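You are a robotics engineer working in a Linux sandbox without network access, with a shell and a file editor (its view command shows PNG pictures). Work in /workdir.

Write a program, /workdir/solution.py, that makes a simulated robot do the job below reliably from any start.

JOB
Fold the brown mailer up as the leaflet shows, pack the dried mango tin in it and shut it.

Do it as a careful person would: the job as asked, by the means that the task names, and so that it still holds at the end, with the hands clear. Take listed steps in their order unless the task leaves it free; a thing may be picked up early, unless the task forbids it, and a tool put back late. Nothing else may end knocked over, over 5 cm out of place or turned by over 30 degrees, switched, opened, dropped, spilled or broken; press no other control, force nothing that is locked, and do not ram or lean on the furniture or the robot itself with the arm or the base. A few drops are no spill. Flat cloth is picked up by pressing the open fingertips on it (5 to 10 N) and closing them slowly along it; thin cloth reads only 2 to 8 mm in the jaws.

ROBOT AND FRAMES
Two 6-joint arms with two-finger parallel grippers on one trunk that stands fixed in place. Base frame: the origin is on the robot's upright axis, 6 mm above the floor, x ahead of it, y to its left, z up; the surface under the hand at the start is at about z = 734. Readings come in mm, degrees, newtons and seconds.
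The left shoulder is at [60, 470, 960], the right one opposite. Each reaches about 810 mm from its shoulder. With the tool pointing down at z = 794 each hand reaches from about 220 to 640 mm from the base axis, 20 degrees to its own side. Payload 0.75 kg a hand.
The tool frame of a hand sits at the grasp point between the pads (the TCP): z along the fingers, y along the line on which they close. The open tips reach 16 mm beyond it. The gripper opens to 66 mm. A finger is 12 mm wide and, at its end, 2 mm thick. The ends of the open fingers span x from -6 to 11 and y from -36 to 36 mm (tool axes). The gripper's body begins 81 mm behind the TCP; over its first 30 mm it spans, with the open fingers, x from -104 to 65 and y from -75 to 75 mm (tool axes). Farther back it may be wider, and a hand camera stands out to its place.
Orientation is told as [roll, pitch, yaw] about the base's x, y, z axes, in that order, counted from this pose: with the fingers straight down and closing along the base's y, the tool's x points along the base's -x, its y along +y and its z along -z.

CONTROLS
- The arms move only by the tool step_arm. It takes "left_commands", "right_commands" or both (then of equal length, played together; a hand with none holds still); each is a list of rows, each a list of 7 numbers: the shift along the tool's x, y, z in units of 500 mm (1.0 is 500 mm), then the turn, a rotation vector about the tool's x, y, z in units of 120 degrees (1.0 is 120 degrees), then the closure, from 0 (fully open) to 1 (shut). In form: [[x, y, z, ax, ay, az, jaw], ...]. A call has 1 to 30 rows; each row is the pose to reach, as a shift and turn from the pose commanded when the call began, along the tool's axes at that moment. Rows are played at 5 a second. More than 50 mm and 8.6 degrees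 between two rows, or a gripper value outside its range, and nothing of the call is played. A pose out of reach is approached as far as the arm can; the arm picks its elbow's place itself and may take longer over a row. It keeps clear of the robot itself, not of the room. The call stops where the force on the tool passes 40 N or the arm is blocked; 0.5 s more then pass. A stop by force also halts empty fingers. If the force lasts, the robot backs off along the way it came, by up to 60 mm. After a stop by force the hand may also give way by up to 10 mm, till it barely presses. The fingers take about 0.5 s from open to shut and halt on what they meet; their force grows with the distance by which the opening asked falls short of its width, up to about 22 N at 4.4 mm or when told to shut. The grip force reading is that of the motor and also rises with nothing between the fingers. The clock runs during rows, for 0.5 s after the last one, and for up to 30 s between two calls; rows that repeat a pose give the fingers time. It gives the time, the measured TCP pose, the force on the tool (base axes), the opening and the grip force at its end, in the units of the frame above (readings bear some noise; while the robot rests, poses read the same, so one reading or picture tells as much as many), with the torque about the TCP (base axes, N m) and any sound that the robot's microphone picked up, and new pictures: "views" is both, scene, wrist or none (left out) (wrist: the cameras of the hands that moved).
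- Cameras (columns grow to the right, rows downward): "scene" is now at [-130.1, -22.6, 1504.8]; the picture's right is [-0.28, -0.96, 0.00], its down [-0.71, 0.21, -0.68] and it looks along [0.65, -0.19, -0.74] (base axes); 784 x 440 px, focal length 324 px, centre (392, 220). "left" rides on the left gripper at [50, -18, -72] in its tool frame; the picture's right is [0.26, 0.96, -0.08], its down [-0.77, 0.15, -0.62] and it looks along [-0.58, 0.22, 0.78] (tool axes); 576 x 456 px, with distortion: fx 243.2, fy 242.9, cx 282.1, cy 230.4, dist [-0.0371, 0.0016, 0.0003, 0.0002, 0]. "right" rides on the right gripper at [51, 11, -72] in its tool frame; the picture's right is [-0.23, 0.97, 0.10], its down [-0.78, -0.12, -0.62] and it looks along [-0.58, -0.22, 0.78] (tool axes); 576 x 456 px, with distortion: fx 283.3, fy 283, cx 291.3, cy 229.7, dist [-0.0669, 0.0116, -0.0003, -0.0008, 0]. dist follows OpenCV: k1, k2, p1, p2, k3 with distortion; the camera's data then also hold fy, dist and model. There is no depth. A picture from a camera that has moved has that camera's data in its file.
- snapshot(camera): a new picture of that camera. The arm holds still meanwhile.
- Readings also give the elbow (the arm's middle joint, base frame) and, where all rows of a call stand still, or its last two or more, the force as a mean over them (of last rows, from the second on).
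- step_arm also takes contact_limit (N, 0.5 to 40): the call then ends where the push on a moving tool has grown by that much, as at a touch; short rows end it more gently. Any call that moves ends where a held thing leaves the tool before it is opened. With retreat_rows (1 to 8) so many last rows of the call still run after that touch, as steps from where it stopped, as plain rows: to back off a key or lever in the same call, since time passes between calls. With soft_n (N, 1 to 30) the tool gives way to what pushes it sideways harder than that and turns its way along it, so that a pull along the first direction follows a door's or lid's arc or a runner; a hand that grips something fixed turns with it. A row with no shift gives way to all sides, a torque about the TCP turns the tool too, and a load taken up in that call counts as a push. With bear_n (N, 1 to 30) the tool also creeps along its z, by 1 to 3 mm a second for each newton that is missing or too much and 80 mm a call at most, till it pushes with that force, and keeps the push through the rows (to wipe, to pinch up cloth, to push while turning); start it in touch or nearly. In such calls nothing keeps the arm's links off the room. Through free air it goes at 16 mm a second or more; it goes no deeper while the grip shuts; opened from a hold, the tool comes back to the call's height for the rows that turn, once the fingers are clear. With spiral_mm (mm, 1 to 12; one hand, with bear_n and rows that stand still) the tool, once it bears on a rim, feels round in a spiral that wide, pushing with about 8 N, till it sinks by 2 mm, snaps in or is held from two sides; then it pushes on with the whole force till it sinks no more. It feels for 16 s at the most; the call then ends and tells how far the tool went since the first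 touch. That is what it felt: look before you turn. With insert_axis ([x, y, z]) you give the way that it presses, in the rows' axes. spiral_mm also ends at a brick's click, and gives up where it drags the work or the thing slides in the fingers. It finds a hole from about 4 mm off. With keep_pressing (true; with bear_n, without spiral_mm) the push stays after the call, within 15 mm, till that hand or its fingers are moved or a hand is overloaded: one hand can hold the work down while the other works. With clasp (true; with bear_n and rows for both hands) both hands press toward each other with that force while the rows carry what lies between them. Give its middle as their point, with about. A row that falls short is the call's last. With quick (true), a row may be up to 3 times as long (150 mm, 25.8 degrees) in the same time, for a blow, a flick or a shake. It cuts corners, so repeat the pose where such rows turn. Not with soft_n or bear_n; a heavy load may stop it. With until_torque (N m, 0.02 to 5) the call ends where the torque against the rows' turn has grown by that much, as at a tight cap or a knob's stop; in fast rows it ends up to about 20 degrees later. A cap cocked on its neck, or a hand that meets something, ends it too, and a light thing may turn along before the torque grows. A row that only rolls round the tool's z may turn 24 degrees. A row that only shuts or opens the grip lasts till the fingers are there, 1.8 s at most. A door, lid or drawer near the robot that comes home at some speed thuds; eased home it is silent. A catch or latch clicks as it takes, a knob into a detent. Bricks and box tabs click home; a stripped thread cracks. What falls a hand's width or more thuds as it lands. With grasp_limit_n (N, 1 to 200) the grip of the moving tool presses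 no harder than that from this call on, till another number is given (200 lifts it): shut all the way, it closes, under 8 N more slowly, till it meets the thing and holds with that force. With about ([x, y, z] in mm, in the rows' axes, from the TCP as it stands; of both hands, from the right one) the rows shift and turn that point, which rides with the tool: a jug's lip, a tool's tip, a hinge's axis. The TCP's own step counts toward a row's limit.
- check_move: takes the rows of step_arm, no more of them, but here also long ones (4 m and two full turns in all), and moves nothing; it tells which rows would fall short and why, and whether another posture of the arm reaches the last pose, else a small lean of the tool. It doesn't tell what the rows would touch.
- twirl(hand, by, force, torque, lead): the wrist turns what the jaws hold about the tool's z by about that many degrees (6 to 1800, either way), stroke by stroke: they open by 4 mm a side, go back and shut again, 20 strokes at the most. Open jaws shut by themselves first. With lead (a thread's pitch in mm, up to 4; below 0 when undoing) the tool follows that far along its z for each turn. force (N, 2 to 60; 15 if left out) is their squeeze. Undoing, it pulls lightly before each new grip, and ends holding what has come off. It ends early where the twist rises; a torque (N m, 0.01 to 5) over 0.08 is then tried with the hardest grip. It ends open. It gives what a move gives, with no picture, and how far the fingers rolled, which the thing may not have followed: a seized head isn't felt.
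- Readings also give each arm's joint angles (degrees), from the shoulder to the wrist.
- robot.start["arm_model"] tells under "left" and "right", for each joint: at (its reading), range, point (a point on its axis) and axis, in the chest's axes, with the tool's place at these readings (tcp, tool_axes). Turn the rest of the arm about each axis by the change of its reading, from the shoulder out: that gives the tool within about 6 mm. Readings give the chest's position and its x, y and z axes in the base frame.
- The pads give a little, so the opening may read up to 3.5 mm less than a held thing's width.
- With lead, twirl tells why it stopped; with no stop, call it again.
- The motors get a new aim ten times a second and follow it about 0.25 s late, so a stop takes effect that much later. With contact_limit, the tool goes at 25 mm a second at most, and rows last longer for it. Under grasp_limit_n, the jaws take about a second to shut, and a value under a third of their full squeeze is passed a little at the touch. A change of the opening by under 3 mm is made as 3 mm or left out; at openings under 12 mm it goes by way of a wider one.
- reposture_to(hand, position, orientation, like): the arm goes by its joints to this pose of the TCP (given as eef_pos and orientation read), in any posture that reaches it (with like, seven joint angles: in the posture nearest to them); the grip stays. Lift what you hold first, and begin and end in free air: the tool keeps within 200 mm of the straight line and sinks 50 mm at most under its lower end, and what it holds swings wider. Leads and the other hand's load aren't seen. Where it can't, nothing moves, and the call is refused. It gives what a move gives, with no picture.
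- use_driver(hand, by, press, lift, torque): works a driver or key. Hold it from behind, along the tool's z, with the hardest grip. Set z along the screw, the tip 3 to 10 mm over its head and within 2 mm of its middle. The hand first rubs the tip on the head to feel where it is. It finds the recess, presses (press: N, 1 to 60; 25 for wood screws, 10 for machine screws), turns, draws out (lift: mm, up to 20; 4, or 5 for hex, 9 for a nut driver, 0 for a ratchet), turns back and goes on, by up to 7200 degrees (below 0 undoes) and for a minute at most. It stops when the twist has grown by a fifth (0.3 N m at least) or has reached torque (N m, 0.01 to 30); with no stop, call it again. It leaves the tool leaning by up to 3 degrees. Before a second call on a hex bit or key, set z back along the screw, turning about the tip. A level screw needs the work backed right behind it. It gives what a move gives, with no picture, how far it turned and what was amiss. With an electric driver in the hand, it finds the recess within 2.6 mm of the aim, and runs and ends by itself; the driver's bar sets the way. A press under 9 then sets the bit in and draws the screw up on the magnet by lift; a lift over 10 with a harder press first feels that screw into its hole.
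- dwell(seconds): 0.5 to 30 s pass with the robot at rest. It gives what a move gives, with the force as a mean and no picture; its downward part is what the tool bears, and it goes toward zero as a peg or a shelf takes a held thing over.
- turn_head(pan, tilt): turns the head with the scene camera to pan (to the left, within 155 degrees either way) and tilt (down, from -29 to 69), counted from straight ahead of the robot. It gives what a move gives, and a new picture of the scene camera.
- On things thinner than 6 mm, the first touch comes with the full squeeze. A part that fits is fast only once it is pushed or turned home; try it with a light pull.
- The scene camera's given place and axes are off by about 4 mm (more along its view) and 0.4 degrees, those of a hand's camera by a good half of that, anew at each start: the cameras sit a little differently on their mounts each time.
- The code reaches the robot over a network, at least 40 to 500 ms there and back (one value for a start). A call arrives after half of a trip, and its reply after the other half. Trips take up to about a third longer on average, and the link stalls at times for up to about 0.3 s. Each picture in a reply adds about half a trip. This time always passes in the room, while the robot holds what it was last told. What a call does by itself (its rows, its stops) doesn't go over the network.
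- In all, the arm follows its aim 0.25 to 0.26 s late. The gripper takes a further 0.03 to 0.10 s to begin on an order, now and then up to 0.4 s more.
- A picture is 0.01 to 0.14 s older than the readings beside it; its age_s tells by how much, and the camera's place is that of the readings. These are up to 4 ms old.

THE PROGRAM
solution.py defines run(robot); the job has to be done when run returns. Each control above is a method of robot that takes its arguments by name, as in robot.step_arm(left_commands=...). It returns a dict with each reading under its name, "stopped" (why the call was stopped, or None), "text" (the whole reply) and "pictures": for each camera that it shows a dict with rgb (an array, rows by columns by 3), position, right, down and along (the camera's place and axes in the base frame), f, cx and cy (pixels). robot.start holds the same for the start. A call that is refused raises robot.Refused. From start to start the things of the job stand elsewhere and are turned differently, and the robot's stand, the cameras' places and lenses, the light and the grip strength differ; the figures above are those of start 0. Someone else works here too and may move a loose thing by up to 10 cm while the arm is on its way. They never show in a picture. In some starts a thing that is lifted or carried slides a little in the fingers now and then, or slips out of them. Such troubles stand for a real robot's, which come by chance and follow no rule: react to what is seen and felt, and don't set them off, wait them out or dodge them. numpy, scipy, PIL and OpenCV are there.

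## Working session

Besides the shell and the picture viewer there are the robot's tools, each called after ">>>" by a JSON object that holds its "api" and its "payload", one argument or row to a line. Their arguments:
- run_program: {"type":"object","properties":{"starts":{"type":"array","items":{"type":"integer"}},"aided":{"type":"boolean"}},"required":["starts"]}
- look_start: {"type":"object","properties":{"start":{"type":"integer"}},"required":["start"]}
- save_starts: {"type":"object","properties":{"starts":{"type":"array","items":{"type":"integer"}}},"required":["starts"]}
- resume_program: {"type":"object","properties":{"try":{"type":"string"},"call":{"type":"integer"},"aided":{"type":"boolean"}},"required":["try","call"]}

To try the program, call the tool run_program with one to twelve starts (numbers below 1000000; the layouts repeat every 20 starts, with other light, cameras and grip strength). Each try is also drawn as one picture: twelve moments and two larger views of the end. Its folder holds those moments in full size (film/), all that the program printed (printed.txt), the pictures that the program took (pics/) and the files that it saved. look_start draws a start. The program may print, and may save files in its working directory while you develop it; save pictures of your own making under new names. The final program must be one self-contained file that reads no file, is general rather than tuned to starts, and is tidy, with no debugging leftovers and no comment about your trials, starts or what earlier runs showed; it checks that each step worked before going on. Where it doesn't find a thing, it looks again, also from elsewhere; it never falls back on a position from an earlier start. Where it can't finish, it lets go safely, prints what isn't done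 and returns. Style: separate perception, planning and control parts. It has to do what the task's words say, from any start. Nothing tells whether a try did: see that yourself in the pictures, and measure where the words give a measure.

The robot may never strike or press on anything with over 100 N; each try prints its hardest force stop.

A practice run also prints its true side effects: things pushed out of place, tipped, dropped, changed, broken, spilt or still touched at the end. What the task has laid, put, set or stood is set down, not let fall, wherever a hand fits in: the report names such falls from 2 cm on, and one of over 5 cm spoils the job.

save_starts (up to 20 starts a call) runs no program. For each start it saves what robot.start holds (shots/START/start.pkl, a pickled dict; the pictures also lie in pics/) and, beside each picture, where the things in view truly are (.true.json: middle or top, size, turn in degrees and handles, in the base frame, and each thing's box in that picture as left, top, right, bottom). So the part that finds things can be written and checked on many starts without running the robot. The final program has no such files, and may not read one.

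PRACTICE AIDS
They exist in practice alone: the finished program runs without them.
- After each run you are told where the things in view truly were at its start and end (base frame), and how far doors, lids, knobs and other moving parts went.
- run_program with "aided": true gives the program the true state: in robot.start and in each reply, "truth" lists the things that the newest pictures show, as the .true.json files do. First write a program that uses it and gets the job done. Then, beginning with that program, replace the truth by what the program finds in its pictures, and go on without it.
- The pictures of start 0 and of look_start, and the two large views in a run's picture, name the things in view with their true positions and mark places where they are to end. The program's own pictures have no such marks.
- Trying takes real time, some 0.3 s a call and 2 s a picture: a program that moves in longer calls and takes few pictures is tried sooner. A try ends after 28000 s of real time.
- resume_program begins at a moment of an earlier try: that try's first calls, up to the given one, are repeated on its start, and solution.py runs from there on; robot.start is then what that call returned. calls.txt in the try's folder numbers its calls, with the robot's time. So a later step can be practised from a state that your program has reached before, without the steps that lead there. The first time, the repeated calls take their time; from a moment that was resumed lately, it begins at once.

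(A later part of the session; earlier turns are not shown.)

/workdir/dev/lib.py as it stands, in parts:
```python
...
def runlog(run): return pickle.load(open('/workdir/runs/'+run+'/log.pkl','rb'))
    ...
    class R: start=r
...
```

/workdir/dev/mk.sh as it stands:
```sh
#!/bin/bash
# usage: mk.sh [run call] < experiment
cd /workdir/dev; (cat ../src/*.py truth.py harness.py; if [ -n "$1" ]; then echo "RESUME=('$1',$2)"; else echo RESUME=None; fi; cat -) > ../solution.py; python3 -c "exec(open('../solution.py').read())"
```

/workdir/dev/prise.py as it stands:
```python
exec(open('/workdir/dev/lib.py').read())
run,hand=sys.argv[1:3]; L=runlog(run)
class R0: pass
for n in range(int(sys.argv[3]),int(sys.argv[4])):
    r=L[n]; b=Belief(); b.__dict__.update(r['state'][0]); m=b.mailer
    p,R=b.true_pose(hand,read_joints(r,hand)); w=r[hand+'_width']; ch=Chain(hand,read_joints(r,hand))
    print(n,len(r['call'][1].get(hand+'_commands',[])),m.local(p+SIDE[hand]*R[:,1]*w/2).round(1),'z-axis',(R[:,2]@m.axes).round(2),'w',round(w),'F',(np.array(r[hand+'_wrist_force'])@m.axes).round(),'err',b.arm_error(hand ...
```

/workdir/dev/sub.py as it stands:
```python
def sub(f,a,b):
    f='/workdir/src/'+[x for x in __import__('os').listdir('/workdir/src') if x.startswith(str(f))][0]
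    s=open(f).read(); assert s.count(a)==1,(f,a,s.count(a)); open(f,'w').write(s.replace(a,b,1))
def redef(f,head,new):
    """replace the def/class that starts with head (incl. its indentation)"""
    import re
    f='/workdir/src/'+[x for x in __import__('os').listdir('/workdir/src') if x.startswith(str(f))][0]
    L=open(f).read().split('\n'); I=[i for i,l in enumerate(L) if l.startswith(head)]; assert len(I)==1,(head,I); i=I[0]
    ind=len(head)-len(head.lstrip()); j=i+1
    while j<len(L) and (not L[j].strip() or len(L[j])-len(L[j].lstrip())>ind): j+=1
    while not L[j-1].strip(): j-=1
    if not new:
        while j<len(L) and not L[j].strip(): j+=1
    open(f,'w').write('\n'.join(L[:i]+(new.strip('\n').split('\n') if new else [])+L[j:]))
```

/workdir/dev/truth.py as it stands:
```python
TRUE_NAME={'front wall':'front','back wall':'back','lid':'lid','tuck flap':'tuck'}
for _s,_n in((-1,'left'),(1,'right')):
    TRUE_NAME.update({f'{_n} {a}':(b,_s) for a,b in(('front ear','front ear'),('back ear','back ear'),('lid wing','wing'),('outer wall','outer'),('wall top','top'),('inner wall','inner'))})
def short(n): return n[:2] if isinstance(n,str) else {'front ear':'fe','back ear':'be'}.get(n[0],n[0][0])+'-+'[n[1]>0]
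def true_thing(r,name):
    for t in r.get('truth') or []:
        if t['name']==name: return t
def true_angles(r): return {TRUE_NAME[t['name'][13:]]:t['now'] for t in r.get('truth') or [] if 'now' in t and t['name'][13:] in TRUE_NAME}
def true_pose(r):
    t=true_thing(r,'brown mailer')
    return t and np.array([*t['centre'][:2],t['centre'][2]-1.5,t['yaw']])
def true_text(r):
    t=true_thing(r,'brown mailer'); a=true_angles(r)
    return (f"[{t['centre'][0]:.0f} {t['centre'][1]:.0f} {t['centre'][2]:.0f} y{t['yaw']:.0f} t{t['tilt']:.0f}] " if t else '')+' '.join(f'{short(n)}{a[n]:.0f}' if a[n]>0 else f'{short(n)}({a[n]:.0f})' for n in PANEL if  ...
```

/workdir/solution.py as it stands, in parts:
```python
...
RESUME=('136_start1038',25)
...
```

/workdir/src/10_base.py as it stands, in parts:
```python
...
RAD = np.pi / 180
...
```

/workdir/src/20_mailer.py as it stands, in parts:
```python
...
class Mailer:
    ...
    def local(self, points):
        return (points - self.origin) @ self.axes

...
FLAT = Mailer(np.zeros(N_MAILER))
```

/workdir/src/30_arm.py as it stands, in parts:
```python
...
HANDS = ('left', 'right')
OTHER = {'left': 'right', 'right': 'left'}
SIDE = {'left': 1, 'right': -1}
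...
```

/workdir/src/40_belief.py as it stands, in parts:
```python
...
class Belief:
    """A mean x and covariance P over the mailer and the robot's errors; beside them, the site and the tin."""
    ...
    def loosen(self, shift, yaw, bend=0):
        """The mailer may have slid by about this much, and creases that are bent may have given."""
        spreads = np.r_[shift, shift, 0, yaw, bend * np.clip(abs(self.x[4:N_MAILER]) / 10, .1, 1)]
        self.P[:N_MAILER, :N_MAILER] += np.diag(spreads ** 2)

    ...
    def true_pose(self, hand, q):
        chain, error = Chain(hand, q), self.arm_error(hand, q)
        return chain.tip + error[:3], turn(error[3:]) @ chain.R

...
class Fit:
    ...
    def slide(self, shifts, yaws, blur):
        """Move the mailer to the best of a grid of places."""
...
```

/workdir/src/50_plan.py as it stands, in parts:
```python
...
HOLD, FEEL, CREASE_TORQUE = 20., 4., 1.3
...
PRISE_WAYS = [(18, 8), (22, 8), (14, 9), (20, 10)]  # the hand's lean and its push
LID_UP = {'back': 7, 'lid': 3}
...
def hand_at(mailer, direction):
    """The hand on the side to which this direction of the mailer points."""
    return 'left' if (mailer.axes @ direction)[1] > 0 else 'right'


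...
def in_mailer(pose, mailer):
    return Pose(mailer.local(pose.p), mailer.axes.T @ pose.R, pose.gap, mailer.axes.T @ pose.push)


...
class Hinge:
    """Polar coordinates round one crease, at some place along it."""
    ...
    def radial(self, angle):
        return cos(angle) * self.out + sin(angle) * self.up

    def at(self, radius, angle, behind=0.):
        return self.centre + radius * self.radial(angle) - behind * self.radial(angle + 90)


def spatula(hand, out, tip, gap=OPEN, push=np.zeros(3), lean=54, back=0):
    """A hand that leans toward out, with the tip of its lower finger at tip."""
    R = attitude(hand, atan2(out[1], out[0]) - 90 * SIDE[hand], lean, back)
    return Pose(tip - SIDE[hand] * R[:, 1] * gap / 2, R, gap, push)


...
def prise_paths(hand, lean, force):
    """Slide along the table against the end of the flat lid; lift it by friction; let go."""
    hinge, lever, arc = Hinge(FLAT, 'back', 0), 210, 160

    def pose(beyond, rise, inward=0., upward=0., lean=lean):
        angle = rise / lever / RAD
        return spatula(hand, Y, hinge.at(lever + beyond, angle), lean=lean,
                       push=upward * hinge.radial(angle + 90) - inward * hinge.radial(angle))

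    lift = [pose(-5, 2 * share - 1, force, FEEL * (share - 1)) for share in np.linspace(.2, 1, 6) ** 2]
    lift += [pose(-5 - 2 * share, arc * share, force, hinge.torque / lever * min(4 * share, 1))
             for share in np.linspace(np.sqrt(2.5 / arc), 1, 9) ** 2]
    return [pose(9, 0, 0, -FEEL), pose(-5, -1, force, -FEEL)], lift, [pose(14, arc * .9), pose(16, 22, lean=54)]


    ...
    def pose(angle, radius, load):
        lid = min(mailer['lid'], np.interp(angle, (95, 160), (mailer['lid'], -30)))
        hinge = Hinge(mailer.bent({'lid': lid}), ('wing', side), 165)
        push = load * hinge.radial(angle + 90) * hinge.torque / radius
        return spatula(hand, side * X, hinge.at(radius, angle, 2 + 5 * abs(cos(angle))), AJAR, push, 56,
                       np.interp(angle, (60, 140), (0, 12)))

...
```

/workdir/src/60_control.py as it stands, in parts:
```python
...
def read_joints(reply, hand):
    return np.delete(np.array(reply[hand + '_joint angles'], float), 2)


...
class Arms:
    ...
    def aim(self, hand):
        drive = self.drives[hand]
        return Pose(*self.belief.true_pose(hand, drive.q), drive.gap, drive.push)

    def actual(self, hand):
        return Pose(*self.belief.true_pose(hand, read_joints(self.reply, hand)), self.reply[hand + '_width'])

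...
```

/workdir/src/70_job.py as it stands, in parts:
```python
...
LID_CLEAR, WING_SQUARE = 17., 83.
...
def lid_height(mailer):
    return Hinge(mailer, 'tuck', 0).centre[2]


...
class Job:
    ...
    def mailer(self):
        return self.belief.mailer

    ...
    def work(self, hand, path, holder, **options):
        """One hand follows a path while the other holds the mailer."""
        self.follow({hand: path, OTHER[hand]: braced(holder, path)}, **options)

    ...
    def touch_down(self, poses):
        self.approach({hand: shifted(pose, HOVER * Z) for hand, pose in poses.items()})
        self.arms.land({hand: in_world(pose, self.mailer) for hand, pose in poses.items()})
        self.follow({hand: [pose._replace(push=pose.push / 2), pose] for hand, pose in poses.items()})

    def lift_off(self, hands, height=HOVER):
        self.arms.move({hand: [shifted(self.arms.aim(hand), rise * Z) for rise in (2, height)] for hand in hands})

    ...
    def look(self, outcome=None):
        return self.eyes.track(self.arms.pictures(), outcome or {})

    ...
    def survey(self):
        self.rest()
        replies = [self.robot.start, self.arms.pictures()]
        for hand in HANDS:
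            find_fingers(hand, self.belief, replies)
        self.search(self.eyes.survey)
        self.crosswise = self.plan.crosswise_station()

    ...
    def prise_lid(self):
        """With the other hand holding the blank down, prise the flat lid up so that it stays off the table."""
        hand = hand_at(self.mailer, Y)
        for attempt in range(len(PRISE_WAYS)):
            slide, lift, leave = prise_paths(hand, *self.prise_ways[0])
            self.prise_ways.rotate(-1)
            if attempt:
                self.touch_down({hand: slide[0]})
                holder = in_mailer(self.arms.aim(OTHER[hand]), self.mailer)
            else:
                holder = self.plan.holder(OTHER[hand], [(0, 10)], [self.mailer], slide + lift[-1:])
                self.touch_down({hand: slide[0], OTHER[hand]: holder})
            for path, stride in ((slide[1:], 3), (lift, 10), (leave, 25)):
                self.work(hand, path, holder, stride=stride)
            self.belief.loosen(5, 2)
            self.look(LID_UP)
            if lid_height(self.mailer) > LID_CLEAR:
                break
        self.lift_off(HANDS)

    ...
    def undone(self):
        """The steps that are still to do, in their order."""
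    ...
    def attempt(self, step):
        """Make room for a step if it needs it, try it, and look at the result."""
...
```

```bash
cd /workdir && cat > /tmp/e.py <<'E'
exec(open('/workdir/dev/sub.py').read())
sub('50','''    """Slide along the table against the end of the flat lid; lift it by friction; let go."""
''','''    """Slide along the table toward the end of the flat lid; hop there, should the fingertip bind;
    push against the end; lift it by friction; let go."""
''')
sub('50','''    return [pose(9, 0, 0, -FEEL), pose(-5, -1, force, -FEEL)], lift, [pose(14, arc * .9), pose(16, 22, lean=54)]
''','''    return ([pose(9, 0, 0, -FEEL), pose(2, -.5, force / 2, -FEEL)], [pose(8, 4), pose(3, 4), pose(3, -1, 0, -FEEL)],
            [pose(-5, -1, force, -FEEL)], lift, [pose(14, arc * .9), pose(16, 22, lean=54)])
''')
sub('70','slide, lift, leave = prise_paths','slide, hop, push, lift, leave = prise_paths')
sub('70','''            for path, stride in ((slide[1:], 3), (lift, 10), (leave, 25)):
''','''            self.work(hand, slide[1:], holder, stride=3)
            if (self.mailer.local(self.arms.actual(hand).p) - hop[-1].p) @ Y > 2.5:
                self.work(hand, hop, holder, stride=3)
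            for path, stride in ((push, 3), (lift, 10), (leave, 25)):
''')
sub('70','[self.mailer], slide + lift[-1:])','[self.mailer], slide[:1] + push + lift[-1:])')
E
python3 /tmp/e.py && cat > dev/to_tuck.py <<'E'
def main(j):
    if not RESUME: j.survey()
    n=0
    while (step := next(j.undone(), None)) and step.name in ('find the tin','put the tin aside','lay the blank straight','get the lid off the table') and n<9:
        j.attempt(step); n+=1
    j.robot.turn_head(pan=150,tilt=-25)
E
dev/mk.sh 136_start1038 25 < dev/to_tuck.py
```

```text
(no output)
```

>>> {"api": "resume_program", "payload": {
  "try": "136_start1038",
  "call": 25,
  "aided": true
}}

```text
start 1038: the program ran to its end; ended at 180 s after 47 calls; force stops 3, the hardest at 44 N; side effects: none; picture: runs/138_start1038/film.png
truly, at the start (base frame, mm): brown mailer middle [350.0, 138.0, 750.0], turned 52.0 degrees; dried mango tin middle [417.0, -92.0, 766.0], turned 171.0 degrees; brown mailer inside top [346.0, 140.0, 752.0], turned 52.0 degrees; brown mailer left front ear middle [345.0, -1.0, 750.0], turned to -0.0 degrees (shut 90.0, open 0.0); brown mailer right back ear middle [354.0, 277.0, 750.0], turned to 0.0 degrees (shut 90.0, open 0.0); brown mailer left wall top middle [259.0, 22.0, 750.0], turned to 0.0 degrees (shut 90.0, open 0.0); brown mailer left outer wall middle [278.0, 45.0, 750.0], turned to -0.0 degrees (shut 90.0, open 0.0); brown mailer left inner wall middle [241.0, -2.0, 750.0], turned to 0.0 degrees (shut 90.0, open 0.0); brown mailer right outer wall middle [422.0, 231.0, 750.0], turned to -0.0 degrees (shut 90.0, open 0.0); brown mailer right wall top middle [440.0, 254.0, 750.0], turned to 0.0 degrees (shut 90.0, open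 0.0); brown mailer right lid wing middle [279.0, 317.0, 750.0], turned to 0.0 degrees (shut 90.0, open 0.0); brown mailer back wall middle [284.0, 189.0, 750.0], turned to -0.0 degrees (shut 90.0, open 0.0); brown mailer right inner wall middle [458.0, 277.0, 750.0], turned to 0.0 degrees (shut 90.0, open 0.0); brown mailer front wall middle [415.0, 87.0, 750.0], turned to 0.0 degrees (shut 90.0, open 0.0); brown mailer lid middle [220.0, 239.0, 750.0], turned to -0.0 degrees (shut 90.0, open 0.0); brown mailer right front ear middle [483.0, 176.0, 750.0], turned to -0.0 degrees (shut 90.0, open 0.0)
truly, at the end (base frame, mm): brown mailer middle [385.0, -49.0, 751.0], turned 8.0 degrees; dried mango tin middle [605.0, -298.0, 766.0], turned 171.0 degrees; brown mailer inside top [384.0, -45.0, 752.0], turned 8.0 degrees; brown mailer tuck flap middle [350.0, 190.0, 768.0], turned to 0.4 degrees (shut 90.0, open 0.0); brown mailer lid middle [361.0, 114.0, 758.0], turned to 7.5 degrees (shut 90.0, open 0.0); brown mailer left front ear middle [286.0, -146.0, 751.0], turned to 0.0 degrees (shut 90.0, open 0.0); brown mailer front wall middle [397.0, -130.0, 751.0], turned to 0.0 degrees (shut 90.0, open 0.0); brown mailer right lid wing middle [458.0, 129.0, 758.0], turned to 0.0 degrees (shut 90.0, open 0.0); brown mailer left lid wing middle [263.0, 100.0, 758.0], turned to 0.0 degrees (shut 90.0, open 0.0); brown mailer left outer wall middle [269.0, -66.0, 751.0], turned to 0.0 degrees (shut 90.0, open 0.0); brown mailer left wall top middle [239.0, -70.0, 751.0], turned to 0.2 degrees (shut 90.0, open 0.0); brown mailer back wall middle [373.0, 34.0, 750.0], turned to -0.0 degrees (shut 90.0, open 0.0); brown mailer right front ear middle [508.0, -113.0, 751.0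], turned to 0.0 degrees (shut 90.0, open 0.0); brown mailer left inner wall middle [210.0, -75.0, 751.0], turned to -0.0 degrees (shut 90.0, open 0.0); brown mailer right back ear middle [484.0, 49.0, 751.0], turned to 0.0 degrees (shut 90.0, open 0.0); brown mailer left back ear middle [262.0, 16.0, 751.0], turned to 0.0 degrees (shut 90.0, open 0.0)
truly, parts that move: brown mailer left front ear turns from 90 (shut) to 0 (open) degrees: -0 at the start, -0 to -0 on the way, 0 at the end; brown mailer right back ear turns from 90 (shut) to 0 (open) degrees: 0 at the start, 0 to 0 on the way, 0 at the end; brown mailer left wall top turns from 90 (shut) to 0 (open) degrees: 0 at the start, 0 to 0.2 on the way, 0.2 at the end; brown mailer left outer wall turns from 90 (shut) to 0 (open) degrees: -0 at the start, -0 to -0 on the way, 0 at the end; brown mailer left inner wall turns from 90 (shut) to 0 (open) degrees: 0 at the start, 0 to 0 on the way, -0 at the end; brown mailer right outer wall turns from 90 (shut) to 0 (open) degrees: -0 at the start, -0 to 0.1 on the way, 0.1 at the end; brown mailer right wall top turns from 90 (shut) to 0 (open) degrees: 0 at the start, 0 to 0.2 on the way, 0.2 at the end; brown mailer right lid wing turns from 90 (shut) to 0 (open) degrees: 0 at the start, 0 to 0 on the way, 0 at the end
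```

```bash
cd /workdir && R=$(ls -t runs | head -1); cut -c1-150 runs/$R/printed.txt | head -30; python3 dev/prise.py $R left 28 50 2>/dev/null| sed 's/err \[[^]]*\]//;s/z-axis \[[^]]*\]//'
```

```text
STEP #25 72s get the lid off the table
#27 78s look q0.89 [383 -56 751 y9]  | [380 -55 751 y9 t0] 
#35 96s look q0.86 [383 -56 751 y9] li6 | [380 -55 750 y9 t0] li7
#37 101s look q0.84 [383 -56 750 y9] li6 | [380 -55 750 y9 t0] li7
   ! 42 stopped in row 3 (left hand): the force on the tool passed its limit at 44 N (the readings are from after the stop); the commanded pose is now
Trying to get the lid off the table: the move was stopped in row 3 (left hand): the force on the tool passed its limit at 44 N (the readings are from 
#47 120s look q0.85 [382 -56 750 y9] li7 | [381 -55 751 y9 t0] li7
  => [381 -55 751 y9 t0] li7 
STEP #47 120s get the lid off the table
#49 128s look q0.84 [382 -56 750 y9] li7 | [381 -55 751 y9 t0] li7
   ! 54 stopped in row 3 (left hand): the force on the tool passed its limit at 44 N (the readings are from after the stop); the commanded pose is now
Trying to get the lid off the table: the move was stopped in row 3 (left hand): the force on the tool passed its limit at 44 N (the readings are from 
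#59 147s look q0.85 [384 -53 750 y9] li8 | [382 -52 750 y9 t0] li7
  => [382 -52 750 y9 t0] li7 
STEP #59 147s get the lid off the table
#61 155s look q0.86 [384 -53 750 y9] li7 | [382 -52 750 y9 t0] li7
   ! 66 stopped in row 3 (left hand): the force on the tool passed its limit at 40 N (the readings are from after the stop); the commanded pose is now
Trying to get the lid off the table: the move was stopped in row 3 (left hand): the force on the tool passed its limit at 40 N (the readings are from 
#71 174s look q0.85 [386 -50 750 y9] li8 | [385 -49 751 y8 t0] li8
  => [385 -49 751 y8 t0] li8 
                                                                                                                                                      
28 4 [ -0.3 275.    1.2]  w 66 F [-5.  8. 20.]  [380 -54 750 y9 t0] 
29 6 [ -0.4 275.6   0.9]  w 65 F [ 1. -1. 11.]  [380 -54 750 y9 t0] 
30 3 [ -0.3 274.9   1.2]  w 66 F [-10.  20.  23.]  [380 -54 750 y9 t0] 
31 7 [  0.  272.    1.4]  w 66 F [-5.  9. 22.]  [380 -54 750 y9 t0] 
32 3 [  1.6 266.4   1.6]  w 66 F [-7. 18. 16.]  [380 -54 750 y9 t0] 
33 26 [ -9.9 196.2 136.3]  w 66 F [-3.  5. -0.]  [380 -55 750 y9 t0] li7
34 10 [ -0.2 279.9  24.5]  w 66 F [ 1. -1.  2.]  [380 -55 750 y9 t0] li7
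35 1 [ -0.5 280.7  24.2]  w 66 F [ 1. -1.  3.]  [380 -55 750 y9 t0] li7
36 11 [ -0.  275.6  23.2]  w 66 F [-2.  3.  2.]  [380 -55 750 y9 t0] li7
37 1 [  0.2 275.5  23.8]  w 66 F [-3.  4.  3.]  [380 -55 750 y9 t0] li7
38 4 [  1.5 274.2   1.3]  w 66 F [-5.  9. 22.]  [380 -55 750 y9 t0] li7
39 2 [  1.  274.5   1.7]  w 66 F [ 1. -0. 12.]  [380 -55 750 y9 t0] li7
40 3 [  1.7 274.1   1.8]  w 66 F [-8. 19. 21.]  [380 -55 750 y9 t0] li7
41 7 [ -1.2 270.9   1.5]  w 66 F [-4.  6. 18.]  [380 -55 750 y9 t0] li7
42 3 [ -0.4 269.7   1.9]  w 66 F [ 3. -0.  3.]  [380 -55 750 y9 t0] li7
43 7 [  0.6 285.7  71.1]  w 66 F [ 4. -4. -4.]  [381 -55 750 y9 t0] li7
44 0 [  0.5 285.8  71.7]  w 66 F [ 4. -5. -4.]  [381 -55 751 y9 t0] li7
45 16 [ 35.7 252.1 179.8]  w 66 F [ 1. -1. -3.]  [381 -55 751 y9 t0] li7
46 1 [ 36.5 251.4 169.4]  w 66 F [-3.  4. -1.]  [381 -55 751 y9 t0] li7
47 1 [ 36.9 251.3 168.5]  w 66 F [-4.  4.  0.]  [381 -55 751 y9 t0] li7
48 20 [ -2.4 273.6  27.4]  w 66 F [1. 0. 3.]  [381 -55 751 y9 t0] li7
49 1 [ -2.8 273.7  26.6]  w 66 F [1. 0. 2.]  [381 -55 751 y9 t0] li7
```

```bash
cd /workdir && cat > /tmp/e.py <<'E'
exec(open('/workdir/dev/sub.py').read())
redef('50','def prise_paths','''
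def prise_paths(hand, lean, force, binds=False):
    """Slide along the table toward the end of the flat lid; push against it; lift it by friction; let go.
    A fingertip that binds on the table hops to the end instead, and does not bear down as it pushes."""
    hinge, lever, arc = Hinge(FLAT, 'back', 0), 210, 160

    def pose(beyond, rise, inward=0., upward=0., lean=lean):
        angle = rise / lever / RAD
        return spatula(hand, Y, hinge.at(lever + beyond, angle), lean=lean,
                       push=upward * hinge.radial(angle + 90) - inward * hinge.radial(angle))

    ease = [pose(-5, 2 * share - 1, force, FEEL * (share - 1)) for share in np.r_[0, np.linspace(.2, 1, 6)] ** 2]
    lift = [pose(-5 - 2 * share, arc * share, force, hinge.torque / lever * min(4 * share, 1))
            for share in np.linspace(np.sqrt(2.5 / arc), 1, 9) ** 2]
    push, lift = ([pose(8, 4), pose(2, 4), pose(2, -1), ease[-1]], lift) if binds else (ease[:1], ease[1:] + lift)
    return ([pose(9, 0, 0, -FEEL), pose(2, -.5, force / 2, -FEEL)], push, lift,
            [pose(14, arc * .9), pose(16, 22, lean=54)])
''')
redef('70','    def prise_lid','''
    def prise_lid(self):
        """With the other hand holding the blank down, prise the flat lid up so that it stays off the table."""
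        hand = hand_at(self.mailer, Y)
        for attempt in range(len(PRISE_WAYS)):
            paths = partial(prise_paths, hand, *self.prise_ways[0])
            self.prise_ways.rotate(-1)
            (landing, midway), push, lift, _ = paths()
            if attempt:
                self.touch_down({hand: landing})
                holder = in_mailer(self.arms.aim(OTHER[hand]), self.mailer)
            else:
                holder = self.plan.holder(OTHER[hand], [(0, 10)], [self.mailer], [landing, push[-1], lift[-1]])
                self.touch_down({hand: landing, OTHER[hand]: holder})
            self.work(hand, [midway], holder, stride=3)
            lag = (self.mailer.local(self.arms.actual(hand).p) - midway.p) @ Y
            for path, stride in zip(paths(binds=lag > 4)[1:], (3, 10, 25)):
                self.work(hand, path, holder, stride=stride)
            self.belief.loosen(5, 2)
            self.look(LID_UP)
            if lid_height(self.mailer) > LID_CLEAR:
                break
        self.lift_off(HANDS)
''')
E
python3 /tmp/e.py && dev/mk.sh < dev/to_tuck.py; cat > dev/slides.py <<'E'
exec(open('/workdir/dev/lib.py').read())
for f in sorted(glob.glob(f'/workdir/runs/{sys.argv[1]}_*/log.pkl')):
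    run=f.split('/')[-2]; L=runlog(run); out=[]
    for n in sorted(L):
        r=L[n]
        if 'call' not in r or 'state' not in r or n<6 or r['call'][0]!='step_arm': continue
        b=Belief(); b.__dict__.update(r['state'][0]); m=b.mailer
        if m['tuck']>30: break
        for hand in HANDS:
            def tip(r): p,R=b.true_pose(hand,read_joints(r,hand)); return m.local(p+SIDE[hand]*R[:,1]*r[hand+'_width']/2)
            t=tip(r); F=np.array(r[hand+'_wrist_force'])@m.axes
            if 240<t[1]<285 and t[2]<10 and r[hand+'_width']>60:
                out.append(f"{t[1]:.0f}({F[1]:.0f},{F[2]:.0f})"+'STOP'*bool(r['stopped']))
                if n+1 in L and tip(L[n+1])[2]>100: a=true_angles(L[n+1]); out.append(f"=>{hand[0]} {a.get('back',0)+a.get('lid',0):.0f} |")
    print(run[4:],*out)
E
```

```text
(no output)
```

>>> {"api": "run_program", "payload": {
  "starts": [1038,1030,1031,1032,1033,1034],
  "aided": true
}}

```text
start 1038: the program ran to its end; ended at 131 s after 47 calls; force stops 0; side effects: none; picture: runs/139_start1038/film.png
truly, at the start (base frame, mm): brown mailer middle [350.0, 138.0, 750.0], turned 52.0 degrees; dried mango tin middle [417.0, -92.0, 766.0], turned 171.0 degrees; brown mailer inside top [346.0, 140.0, 752.0], turned 52.0 degrees; brown mailer left front ear middle [345.0, -1.0, 750.0], turned to -0.0 degrees (shut 90.0, open 0.0); brown mailer right back ear middle [354.0, 277.0, 750.0], turned to 0.0 degrees (shut 90.0, open 0.0); brown mailer left wall top middle [259.0, 22.0, 750.0], turned to 0.0 degrees (shut 90.0, open 0.0); brown mailer left outer wall middle [278.0, 45.0, 750.0], turned to -0.0 degrees (shut 90.0, open 0.0); brown mailer left inner wall middle [241.0, -2.0, 750.0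], turned to 0.0 degrees (shut 90.0, open 0.0); brown mailer right outer wall middle [422.0, 231.0, 750.0], turned to -0.0 degrees (shut 90.0, open 0.0); brown mailer right wall top middle [440.0, 254.0, 750.0], turned to 0.0 degrees (shut 90.0, open 0.0); brown mailer right lid wing middle [279.0, 317.0, 750.0], turned to 0.0 degrees (shut 90.0, open 0.0); brown mailer back wall middle [284.0, 189.0, 750.0], turned to -0.0 degrees (shut 90.0, open 0.0); brown mailer right inner wall middle [458.0, 277.0, 750.0], turned to 0.0 degrees (shut 90.0, open 0.0); brown mailer front wall middle [415.0, 87.0, 750.0], turned to 0.0 degrees (shut 90.0, open 0.0); brown mailer lid middle [220.0, 239.0, 750.0], turned to -0.0 degrees (shut 90.0, open 0.0); brown mailer right front ear middle [483.0, 176.0, 750.0], turned to -0.0 degrees (shut 90.0, open 0.0)
truly, at the end (base frame, mm): brown mailer middle [379.0, -57.0, 751.0], turned 9.0 degrees; dried mango tin middle [603.0, -298.0, 766.0], turned 171.0 degrees; brown mailer inside top [378.0, -53.0, 752.0], turned 9.0 degrees; brown mailer tuck flap middle [343.0, 179.0, 781.0], turned to 1.1 degrees (shut 90.0, open 0.0); brown mailer lid middle [355.0, 104.0, 765.0], turned to 6.9 degrees (shut 90.0, open 0.0); brown mailer front wall middle [391.0, -139.0, 751.0], turned to 0.0 degrees (shut 90.0, open 0.0); brown mailer left front ear middle [280.0, -155.0, 751.0], turned to 0.0 degrees (shut 90.0, open 0.0); brown mailer right lid wing middle [452.0, 120.0, 765.0], turned to 0.0 degrees (shut 90.0, open 0.0); brown mailer left lid wing middle [257.0, 91.0, 765.0], turned to 0.0 degrees (shut 90.0, open 0.0); brown mailer left outer wall middle [263.0, -75.0, 751.0], turned to 0.1 degrees (shut 90.0, open 0.0); brown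 mailer left wall top middle [233.0, -79.0, 751.0], turned to 0.2 degrees (shut 90.0, open 0.0); brown mailer back wall middle [367.0, 25.0, 753.0], turned to 4.4 degrees (shut 90.0, open 0.0); brown mailer right front ear middle [502.0, -122.0, 751.0], turned to 0.0 degrees (shut 90.0, open 0.0); brown mailer left inner wall middle [204.0, -84.0, 751.0], turned to -0.0 degrees (shut 90.0, open 0.0); brown mailer right back ear middle [478.0, 40.0, 752.0], turned to 0.0 degrees (shut 90.0, open 0.0); brown mailer left back ear middle [256.0, 7.0, 752.0], turned to 0.0 degrees (shut 90.0, open 0.0)
truly, parts that move: brown mailer left front ear turns from 90 (shut) to 0 (open) degrees: -0 at the start, -0 to -0 on the way, 0 at the end; brown mailer right back ear turns from 90 (shut) to 0 (open) degrees: 0 at the start, 0 to 0 on the way, 0 at the end; brown mailer left wall top turns from 90 (shut) to 0 (open) degrees: 0 at the start, 0 to 0.2 on the way, 0.2 at the end; brown mailer left outer wall turns from 90 (shut) to 0 (open) degrees: -0 at the start, -0 to 0.1 on the way, 0.1 at the end; brown mailer left inner wall turns from 90 (shut) to 0 (open) degrees: 0 at the start, 0 to 0 on the way, -0 at the end; brown mailer right outer wall turns from 90 (shut) to 0 (open) degrees: -0 at the start, -0 to 0.1 on the way, 0 at the end; brown mailer right wall top turns from 90 (shut) to 0 (open) degrees: 0 at the start, 0 to 0.3 on the way, 0.3 at the end; brown mailer right lid wing turns from 90 (shut) to 0 (open) degrees: 0 at the start, 0 to 0 on the way, 0 at the end

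start 1030: the program ran to its end; ended at 156 s after 57 calls; force stops 0; side effects: none; picture: runs/139_start1030/film.png
truly, at the start (base frame, mm): brown mailer middle [342.0, 121.0, 750.0], turned -132.0 degrees; dried mango tin middle [503.0, -149.0, 766.0], turned -138.0 degrees; brown mailer inside top [345.0, 118.0, 752.0], turned -132.0 degrees; brown mailer right lid wing middle [399.0, -63.0, 750.0], turned to 0.0 degrees (shut 90.0, open 0.0); brown mailer right back ear middle [327.0, -17.0, 750.0], turned to 0.0 degrees (shut 90.0, open 0.0); brown mailer right wall top middle [243.0, 11.0, 750.0], turned to 0.0 degrees (shut 90.0, open 0.0); brown mailer right inner wall middle [223.0, -11.0, 750.0], turned to 0.0 degrees (shut 90.0, open 0.0); brown mailer right outer wall middle [263.0, 33.0, 750.0], turned to -0.0 degrees (shut 90.0, open 0.0); brown mailer lid middle [464.0, 11.0, 750.0], turned to -0.0 degrees (shut 90.0, open 0.0); brown mailer back wall middle [403.0, 65.0, 750.0], turned to -0.0 degrees (shut 90.0, open 0.0); brown mailer front wall middle [280.0, 176.0, 750.0], turned to 0.0 degrees (shut 90.0, open 0.0); brown mailer tuck flap middle [522.0, -41.0, 750.0], turned to -0.0 degrees (shut 90.0, open 0.0); brown mailer left front ear middle [356.0, 259.0, 750.0], turned to -0.0 degrees (shut 90.0, open 0.0); brown mailer left outer wall middle [420.0, 208.0, 750.0], turned to -0.0 degrees (shut 90.0, open 0.0); brown mailer right front ear middle [206.0, 92.0, 750.0], turned to -0.0 degrees (shut 90.0, open 0.0); brown mailer left wall top middle [440.0, 230.0, 750.0], turned to 0.0 degrees (shut 90.0, open 0.0)
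truly, at the end (base frame, mm): brown mailer middle [406.0, 66.0, 750.0], turned -179.0 degrees; dried mango tin middle [602.0, -292.0, 766.0], turned -161.0 degrees; brown mailer inside top [406.0, 62.0, 752.0], turned -179.0 degrees; brown mailer tuck flap middle [411.0, -175.0, 770.0], turned to 0.4 degrees (shut 90.0, open 0.0); brown mailer front wall middle [404.0, 149.0, 750.0], turned to 0.0 degrees (shut 90.0, open 0.0); brown mailer lid middle [409.0, -98.0, 758.0], turned to 8.4 degrees (shut 90.0, open 0.0); brown mailer right lid wing middle [311.0, -101.0, 759.0], turned to 0.0 degrees (shut 90.0, open 0.0); brown mailer right front ear middle [292.0, 145.0, 750.0], turned to 0.0 degrees (shut 90.0, open 0.0); brown mailer left front ear middle [516.0, 150.0, 750.0], turned to 0.0 degrees (shut 90.0, open 0.0); brown mailer left lid wing middle [508.0, -97.0, 759.0], turned to 0.0 degrees (shut 90.0, open 0.0); brown mailer right outer wall middle [288.0, 63.0, 750.0], turned to 0.0 degrees (shut 90.0, open 0.0); brown mailer back wall middle [408.0, -17.0, 750.0], turned to -0.0 degrees (shut 90.0, open 0.0); brown mailer right wall top middle [259.0, 63.0, 750.0], turned to 0.0 degrees (shut 90.0, open 0.0); brown mailer right back ear middle [295.0, -18.0, 750.0], turned to 0.0 degrees (shut 90.0, open 0.0); brown mailer left outer wall middle [523.0, 68.0, 750.0], turned to 0.0 degrees (shut 90.0, open 0.0); brown mailer right inner wall middle [229.0, 62.0, 750.0], turned to 0.0 degrees (shut 90.0, open 0.0)
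truly, parts that move: brown mailer right lid wing turns from 90 (shut) to 0 (open) degrees: 0 at the start, 0 to 0 on the way, 0 at the end; brown mailer right back ear turns from 90 (shut) to 0 (open) degrees: 0 at the start, 0 to 0 on the way, 0 at the end; brown mailer right wall top turns from 90 (shut) to 0 (open) degrees: 0 at the start, 0 to 0 on the way, 0 at the end; brown mailer right inner wall turns from 90 (shut) to 0 (open) degrees: 0 at the start, 0 to 0 on the way, 0 at the end; brown mailer right outer wall turns from 90 (shut) to 0 (open) degrees: -0 at the start, -0 to -0 on the way, 0 at the end; brown mailer lid turns from 90 (shut) to 0 (open) degrees: -0 at the start, -0 to 8.4 on the way, 8.4 at the end; brown mailer back wall turns from 90 (shut) to 0 (open) degrees: -0 at the start, -0 to -0 on the way, -0 at the end; brown mailer front wall turns from 90 (shut) to 0 (open) degrees: 0 at the start, 0 to 0 on the way, 0 at the end

start 1031: the program ran to its end; ended at 143 s after 55 calls; force stops 0; side effects: none; picture: runs/139_start1031/film.png
truly, at the start (base frame, mm): brown mailer middle [348.0, 87.0, 737.0], turned -25.0 degrees; dried mango tin middle [482.0, -92.0, 753.0], turned -170.0 degrees; brown mailer inside top [349.0, 90.0, 739.0], turned -25.0 degrees; brown mailer back wall middle [382.0, 162.0, 737.0], turned to -0.0 degrees (shut 90.0, open 0.0); brown mailer lid middle [416.0, 236.0, 737.0], turned to -0.0 degrees (shut 90.0, open 0.0); brown mailer left lid wing middle [327.0, 279.0, 737.0], turned to 0.0 degrees (shut 90.0, open 0.0); brown mailer left back ear middle [280.0, 208.0, 737.0], turned to 0.0 degrees (shut 90.0, open 0.0); brown mailer front wall middle [313.0, 12.0, 737.0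], turned to 0.0 degrees (shut 90.0, open 0.0); brown mailer tuck flap middle [449.0, 307.0, 737.0], turned to -0.0 degrees (shut 90.0, open 0.0); brown mailer left outer wall middle [241.0, 136.0, 737.0], turned to -0.0 degrees (shut 90.0, open 0.0); brown mailer right lid wing middle [506.0, 196.0, 737.0], turned to 0.0 degrees (shut 90.0, open 0.0); brown mailer right back ear middle [484.0, 114.0, 737.0], turned to 0.0 degrees (shut 90.0, open 0.0); brown mailer left wall top middle [214.0, 148.0, 737.0], turned to 0.0 degrees (shut 90.0, open 0.0); brown mailer left front ear middle [212.0, 59.0, 737.0], turned to -0.0 degrees (shut 90.0, open 0.0); brown mailer right front ear middle [416.0, -34.0, 737.0], turned to -0.0 degrees (shut 90.0, open 0.0); brown mailer left inner wall middle [187.0, 160.0, 737.0], turned to 0.0 degrees (shut 90.0, open 0.0)
truly, at the end (base frame, mm): brown mailer middle [456.0, -86.0, 738.0], turned 8.0 degrees; dried mango tin middle [604.0, -330.0, 753.0], turned -125.0 degrees; brown mailer inside top [455.0, -82.0, 739.0], turned 8.0 degrees; brown mailer tuck flap middle [422.0, 151.0, 767.0], turned to 1.0 degrees (shut 90.0, open 0.0); brown mailer lid middle [433.0, 76.0, 752.0], turned to 7.3 degrees (shut 90.0, open 0.0); brown mailer front wall middle [468.0, -168.0, 738.0], turned to 0.0 degrees (shut 90.0, open 0.0); brown mailer left front ear middle [356.0, -182.0, 738.0], turned to 0.1 degrees (shut 90.0, open 0.0); brown mailer right lid wing middle [531.0, 91.0, 752.0], turned to 0.0 degrees (shut 90.0, open 0.0); brown mailer left lid wing middle [335.0, 63.0, 752.0], turned to 0.0 degrees (shut 90.0, open 0.0); brown mailer left outer wall middle [340.0, -102.0, 738.0], turned to 0.0 degrees (shut 90.0, open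 0.0); brown mailer left wall top middle [310.0, -106.0, 738.0], turned to 0.1 degrees (shut 90.0, open 0.0); brown mailer right front ear middle [578.0, -151.0, 738.0], turned to 0.0 degrees (shut 90.0, open 0.0); brown mailer back wall middle [444.0, -3.0, 739.0], turned to 4.0 degrees (shut 90.0, open 0.0); brown mailer left inner wall middle [281.0, -110.0, 738.0], turned to -0.0 degrees (shut 90.0, open 0.0); brown mailer right back ear middle [556.0, 11.0, 739.0], turned to 0.1 degrees (shut 90.0, open 0.0); brown mailer right outer wall middle [572.0, -69.0, 738.0], turned to 0.1 degrees (shut 90.0, open 0.0)
truly, parts that move: brown mailer back wall turns from 90 (shut) to 0 (open) degrees: -0 at the start, -0 to 22.8 on the way, 4 at the end; brown mailer lid turns from 90 (shut) to 0 (open) degrees: -0 at the start, -0 to 28.5 on the way, 7.3 at the end; brown mailer left lid wing turns from 90 (shut) to 0 (open) degrees: 0 at the start, 0 to 0 on the way, 0 at the end; brown mailer left back ear turns from 90 (shut) to 0 (open) degrees: 0 at the start, 0 to 0 on the way, 0 at the end; brown mailer front wall turns from 90 (shut) to 0 (open) degrees: 0 at the start, 0 to 0 on the way, 0 at the end; brown mailer tuck flap turns from 90 (shut) to 0 (open) degrees: -0 at the start, -0 to 3.3 on the way, 1 at the end; brown mailer left outer wall turns from 90 (shut) to 0 (open) degrees: -0 at the start, -0 to -0 on the way, 0 at the end; brown mailer right lid wing turns from 90 (shut) to 0 (open) degrees: 0 at the start, 0 to 0 on the way, 0 at the end

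start 1032: the program ran to its end; ended at 146 s after 63 calls; force stops 0; side effects: none; picture: runs/139_start1032/film.png
truly, at the start (base frame, mm): brown mailer middle [440.0, 385.0, 741.0], turned 156.0 degrees; dried mango tin middle [364.0, -63.0, 756.0], turned 153.0 degrees; brown mailer inside top [439.0, 382.0, 742.0], turned 156.0 degrees; brown mailer tuck flap middle [340.0, 165.0, 741.0], turned to -0.0 degrees (shut 90.0, open 0.0); brown mailer right outer wall middle [333.0, 434.0, 741.0], turned to -0.0 degrees (shut 90.0, open 0.0); brown mailer right wall top middle [306.0, 446.0, 741.0], turned to 0.0 degrees (shut 90.0, open 0.0); brown mailer right front ear middle [372.0, 506.0, 741.0], turned to -0.0 degrees (shut 90.0, open 0.0); brown mailer right back ear middle [305.0, 358.0, 741.0], turned to 0.0 degrees (shut 90.0, open 0.0); brown mailer right inner wall middle [280.0, 459.0, 741.0], turned to 0.0 degrees (shut 90.0, open 0.0); brown mailer front wall middle [475.0, 461.0, 741.0], turned to 0.0 degrees (shut 90.0, open 0.0); brown mailer back wall middle [406.0, 310.0, 741.0], turned to -0.0 degrees (shut 90.0, open 0.0); brown mailer right lid wing middle [282.0, 276.0, 741.0], turned to 0.0 degrees (shut 90.0, open 0.0); brown mailer lid middle [372.0, 236.0, 741.0], turned to -0.0 degrees (shut 90.0, open 0.0); brown mailer left outer wall middle [547.0, 337.0, 741.0], turned to -0.0 degrees (shut 90.0, open 0.0); brown mailer left lid wing middle [462.0, 194.0, 741.0], turned to 0.0 degrees (shut 90.0, open 0.0); brown mailer left front ear middle [576.0, 413.0, 741.0], turned to -0.0 degrees (shut 90.0, open 0.0)
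truly, at the end (base frame, mm): brown mailer middle [413.0, 70.0, 741.0], turned 175.0 degrees; dried mango tin middle [603.0, 494.0, 756.0], turned 154.0 degrees; brown mailer inside top [412.0, 66.0, 743.0], turned 175.0 degrees; brown mailer tuck flap middle [393.0, -168.0, 772.0], turned to 1.1 degrees (shut 90.0, open 0.0); brown mailer front wall middle [419.0, 153.0, 741.0], turned to 0.0 degrees (shut 90.0, open 0.0); brown mailer lid middle [399.0, -93.0, 756.0], turned to 5.8 degrees (shut 90.0, open 0.0); brown mailer right front ear middle [308.0, 161.0, 741.0], turned to 0.0 degrees (shut 90.0, open 0.0); brown mailer right lid wing middle [301.0, -86.0, 757.0], turned to 0.1 degrees (shut 90.0, open 0.0); brown mailer left lid wing middle [498.0, -102.0, 756.0], turned to 0.0 degrees (shut 90.0, open 0.0); brown mailer right outer wall middle [296.0, 80.0, 741.0], turned to 0.1 degrees (shut 90.0, open 0.0); brown mailer left front ear middle [531.0, 142.0, 741.0], turned to 0.0 degrees (shut 90.0, open 0.0); brown mailer right wall top middle [266.0, 82.0, 741.0], turned to 0.0 degrees (shut 90.0, open 0.0); brown mailer back wall middle [406.0, -13.0, 743.0], turned to 5.2 degrees (shut 90.0, open 0.0); brown mailer right inner wall middle [237.0, 85.0, 741.0], turned to 0.0 degrees (shut 90.0, open 0.0); brown mailer left outer wall middle [530.0, 60.0, 741.0], turned to 0.1 degrees (shut 90.0, open 0.0); brown mailer right back ear middle [294.0, -2.0, 743.0], turned to 0.1 degrees (shut 90.0, open 0.0)
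truly, parts that move: brown mailer tuck flap turns from 90 (shut) to 0 (open) degrees: -0 at the start, -0 to 3.1 on the way, 1.1 at the end; brown mailer right outer wall turns from 90 (shut) to 0 (open) degrees: -0 at the start, -0 to 0.1 on the way, 0.1 at the end; brown mailer right wall top turns from 90 (shut) to 0 (open) degrees: 0 at the start, 0 to 0 on the way, 0 at the end; brown mailer right front ear turns from 90 (shut) to 0 (open) degrees: -0 at the start, -0 to -0 on the way, 0 at the end; brown mailer right back ear turns from 90 (shut) to 0 (open) degrees: 0 at the start, 0 to 0.1 on the way, 0.1 at the end; brown mailer right inner wall turns from 90 (shut) to 0 (open) degrees: 0 at the start, 0 to 0 on the way, 0 at the end; brown mailer front wall turns from 90 (shut) to 0 (open) degrees: 0 at the start, 0 to 0 on the way, 0 at the end; brown mailer back wall turns from 90 (shut) to 0 (open) degrees: -0 at the start, -0 to 26.2 on the way, 5.2 at the end

start 1033: the program ran to its end; ended at 120 s after 47 calls; force stops 0; side effects: none; picture: runs/139_start1033/film.png
truly, at the start (base frame, mm): brown mailer middle [352.0, 132.0, 747.0], turned -65.0 degrees; dried mango tin middle [464.0, -266.0, 763.0], turned 21.0 degrees; brown mailer inside top [356.0, 134.0, 749.0], turned -65.0 degrees; brown mailer right front ear middle [325.0, -4.0, 747.0], turned to -0.0 degrees (shut 90.0, open 0.0); brown mailer left back ear middle [379.0, 269.0, 747.0], turned to 0.0 degrees (shut 90.0, open 0.0); brown mailer left outer wall middle [302.0, 239.0, 747.0], turned to -0.0 degrees (shut 90.0, open 0.0); brown mailer back wall middle [427.0, 168.0, 747.0], turned to -0.0 degrees (shut 90.0, open 0.0); brown mailer right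 inner wall middle [427.0, -28.0, 747.0], turned to 0.0 degrees (shut 90.0, open 0.0); brown mailer left wall top middle [290.0, 266.0, 747.0], turned to 0.0 degrees (shut 90.0, open 0.0); brown mailer right wall top middle [414.0, -1.0, 747.0], turned to 0.0 degrees (shut 90.0, open 0.0); brown mailer left inner wall middle [277.0, 293.0, 747.0], turned to 0.0 degrees (shut 90.0, open 0.0); brown mailer left lid wing middle [460.0, 292.0, 747.0], turned to 0.0 degrees (shut 90.0, open 0.0); brown mailer right outer wall middle [402.0, 26.0, 747.0], turned to -0.0 degrees (shut 90.0, open 0.0); brown mailer left front ear middle [231.0, 199.0, 747.0], turned to -0.0 degrees (shut 90.0, open 0.0); brown mailer lid middle [501.0, 202.0, 747.0], turned to -0.0 degrees (shut 90.0, open 0.0); brown mailer front wall middle [277.0, 97.0, 747.0], turned to 0.0 degrees (shut 90.0, open 0.0)
truly, at the end (base frame, mm): brown mailer middle [409.0, -64.0, 747.0], turned -2.0 degrees; dried mango tin middle [532.0, -353.0, 763.0], turned 21.0 degrees; brown mailer inside top [410.0, -60.0, 749.0], turned -2.0 degrees; brown mailer tuck flap middle [417.0, 176.0, 766.0], turned to 0.4 degrees (shut 90.0, open 0.0); brown mailer front wall middle [407.0, -147.0, 747.0], turned to 0.0 degrees (shut 90.0, open 0.0); brown mailer lid middle [414.0, 99.0, 755.0], turned to 8.1 degrees (shut 90.0, open 0.0); brown mailer left lid wing middle [316.0, 104.0, 755.0], turned to 0.0 degrees (shut 90.0, open 0.0); brown mailer left front ear middle [295.0, -143.0, 747.0], turned to 0.1 degrees (shut 90.0, open 0.0); brown mailer right front ear middle [519.0, -150.0, 747.0], turned to 0.0 degrees (shut 90.0, open 0.0); brown mailer right lid wing middle [513.0, 98.0, 755.0], turned to 0.0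 degrees (shut 90.0, open 0.0); brown mailer left outer wall middle [292.0, -61.0, 747.0], turned to 0.1 degrees (shut 90.0, open 0.0); brown mailer back wall middle [412.0, 19.0, 747.0], turned to -0.0 degrees (shut 90.0, open 0.0); brown mailer left wall top middle [262.0, -60.0, 747.0], turned to 0.2 degrees (shut 90.0, open 0.0); brown mailer right outer wall middle [527.0, -68.0, 747.0], turned to 0.0 degrees (shut 90.0, open 0.0); brown mailer left back ear middle [300.0, 21.0, 747.0], turned to 0.0 degrees (shut 90.0, open 0.0); brown mailer left inner wall middle [233.0, -59.0, 747.0], turned to 0.0 degrees (shut 90.0, open 0.0)
truly, parts that move: brown mailer right front ear turns from 90 (shut) to 0 (open) degrees: -0 at the start, -0 to -0 on the way, 0 at the end; brown mailer left back ear turns from 90 (shut) to 0 (open) degrees: 0 at the start, 0 to 0.1 on the way, 0 at the end; brown mailer left outer wall turns from 90 (shut) to 0 (open) degrees: -0 at the start, -0 to 0.1 on the way, 0.1 at the end; brown mailer back wall turns from 90 (shut) to 0 (open) degrees: -0 at the start, -0 to -0 on the way, -0 at the end; brown mailer right inner wall turns from 90 (shut) to 0 (open) degrees: 0 at the start, 0 to 0 on the way, 0 at the end; brown mailer left wall top turns from 90 (shut) to 0 (open) degrees: 0 at the start, 0 to 0.2 on the way, 0.2 at the end; brown mailer right wall top turns from 90 (shut) to 0 (open) degrees: 0 at the start, 0 to 0 on the way, 0 at the end; brown mailer left inner wall turns from 90 (shut) to 0 (open) degrees: 0 at the start, 0 to 0 on the way, 0 at the end

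start 1034: the program ran to its end; ended at 104 s after 39 calls; force stops 0; side effects: none; picture: runs/139_start1034/film.png
truly, at the start (base frame, mm): brown mailer middle [317.0, 125.0, 745.0], turned -65.0 degrees; dried mango tin middle [522.0, -57.0, 760.0], turned 14.0 degrees; brown mailer inside top [320.0, 127.0, 746.0], turned -65.0 degrees; oregano jar middle [278.0, -827.0, 777.0], turned -93.0 degrees; brown mailer left back ear middle [344.0, 261.0, 745.0], turned to 0.0 degrees (shut 90.0, open 0.0); brown mailer back wall middle [392.0, 160.0, 745.0], turned to -0.0 degrees (shut 90.0, open 0.0); brown mailer left outer wall middle [268.0, 232.0, 745.0], turned to -0.0 degrees (shut 90.0, open 0.0); brown mailer left lid wing middle [426.0, 284.0, 745.0], turned to 0.0 degrees (shut 90.0, open 0.0); brown mailer left wall top middle [255.0, 259.0, 745.0], turned to 0.0 degrees (shut 90.0, open 0.0); brown mailer lid middle [466.0, 193.0, 745.0], turned to -0.0 degrees (shut 90.0, open 0.0); brown mailer left inner wall middle [243.0, 286.0, 745.0], turned to 0.0 degrees (shut 90.0, open 0.0); brown mailer left front ear middle [196.0, 193.0, 745.0], turned to -0.0 degrees (shut 90.0, open 0.0); nutmeg jar middle [249.0, -906.0, 777.0], turned -84.0 degrees; brown mailer front wall middle [241.0, 91.0, 745.0], turned to 0.0 degrees (shut 90.0, open 0.0); large carousel tray middle [434.0, -915.0, 760.0], turned -93.0 degrees; brown mailer right back ear middle [437.0, 57.0, 745.0], turned to 0.0 degrees (shut 90.0, open 0.0)
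truly, at the end (base frame, mm): brown mailer middle [379.0, -52.0, 745.0], turned -8.0 degrees; dried mango tin middle [607.0, -303.0, 760.0], turned 13.0 degrees; brown mailer inside top [380.0, -48.0, 746.0], turned -8.0 degrees; brown mailer tuck flap middle [411.0, 186.0, 766.0], turned to 0.3 degrees (shut 90.0, open 0.0); brown mailer front wall middle [368.0, -134.0, 745.0], turned to 0.1 degrees (shut 90.0, open 0.0); brown mailer left lid wing middle [303.0, 125.0, 754.0], turned to 0.0 degrees (shut 90.0, open 0.0); brown mailer lid middle [401.0, 110.0, 754.0], turned to 9.2 degrees (shut 90.0, open 0.0); brown mailer right front ear middle [480.0, -148.0, 745.0], turned to 0.0 degrees (shut 90.0, open 0.0); brown mailer left front ear middle [257.0, -118.0, 745.0], turned to 0.0 degrees (shut 90.0, open 0.0); brown mailer right lid wing middle [499.0, 98.0, 754.0], turned to 0.0 degrees (shut 90.0, open 0.0); brown mailer back wall middle [390.0, 30.0, 745.0], turned to 0.0 degrees (shut 90.0, open 0.0); brown mailer left back ear middle [279.0, 44.0, 745.0], turned to 0.0 degrees (shut 90.0, open 0.0); brown mailer right outer wall middle [496.0, -68.0, 745.0], turned to 0.0 degrees (shut 90.0, open 0.0); brown mailer left outer wall middle [263.0, -36.0, 745.0], turned to 0.1 degrees (shut 90.0, open 0.0); brown mailer right wall top middle [525.0, -72.0, 745.0], turned to 0.2 degrees (shut 90.0, open 0.0); brown mailer left wall top middle [233.0, -32.0, 745.0], turned to 0.1 degrees (shut 90.0, open 0.0)
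truly, parts that move: brown mailer left back ear turns from 90 (shut) to 0 (open) degrees: 0 at the start, 0 to 0 on the way, 0 at the end; brown mailer back wall turns from 90 (shut) to 0 (open) degrees: -0 at the start, -0 to -0 on the way, 0 at the end; brown mailer left outer wall turns from 90 (shut) to 0 (open) degrees: -0 at the start, -0 to 0.1 on the way, 0.1 at the end; brown mailer left lid wing turns from 90 (shut) to 0 (open) degrees: 0 at the start, 0 to 0 on the way, 0 at the end; brown mailer left wall top turns from 90 (shut) to 0 (open) degrees: 0 at the start, 0 to 0.1 on the way, 0.1 at the end; brown mailer lid turns from 90 (shut) to 0 (open) degrees: -0 at the start, -0 to 9.2 on the way, 9.2 at the end; brown mailer left inner wall turns from 90 (shut) to 0 (open) degrees: 0 at the start, 0 to 0 on the way, 0 at the end; brown mailer left front ear turns from 90 (shut) to 0 (open) degrees: -0 at the start, -0 to -0 on the way, 0 at the end
```

```bash
cd /workdir && python3 dev/slides.py 139
```

```text
start1030 273(2,9) 274(-2,6) 273(11,12) 266(15,3) =>r 8 |
start1031 276(4,16) 276(-0,7) 275(13,13) 266(18,5) =>l 6 | 277(10,16) 277(1,11) 274(13,15) 253(7,1) =>l 51 |
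start1032 274(1,9) 277(-0,7) 275(13,13) 267(16,3) =>r 5 | 274(3,10) 274(-1,5) 273(13,12) 258(11,3) =>r 51 |
start1033 277(3,14) 276(0,8) 276(12,14) 266(15,4) =>l 8 |
start1034 274(2,11) 274(-1,8) 272(10,9) 268(17,15) =>l 9 |
start1038 276(10,22) 276(2,10) 275(23,25) 265(17,9) =>l 6 | 275(12,23) 275(0,13) 275(19,22) 255(8,2) =>l 51 |
```

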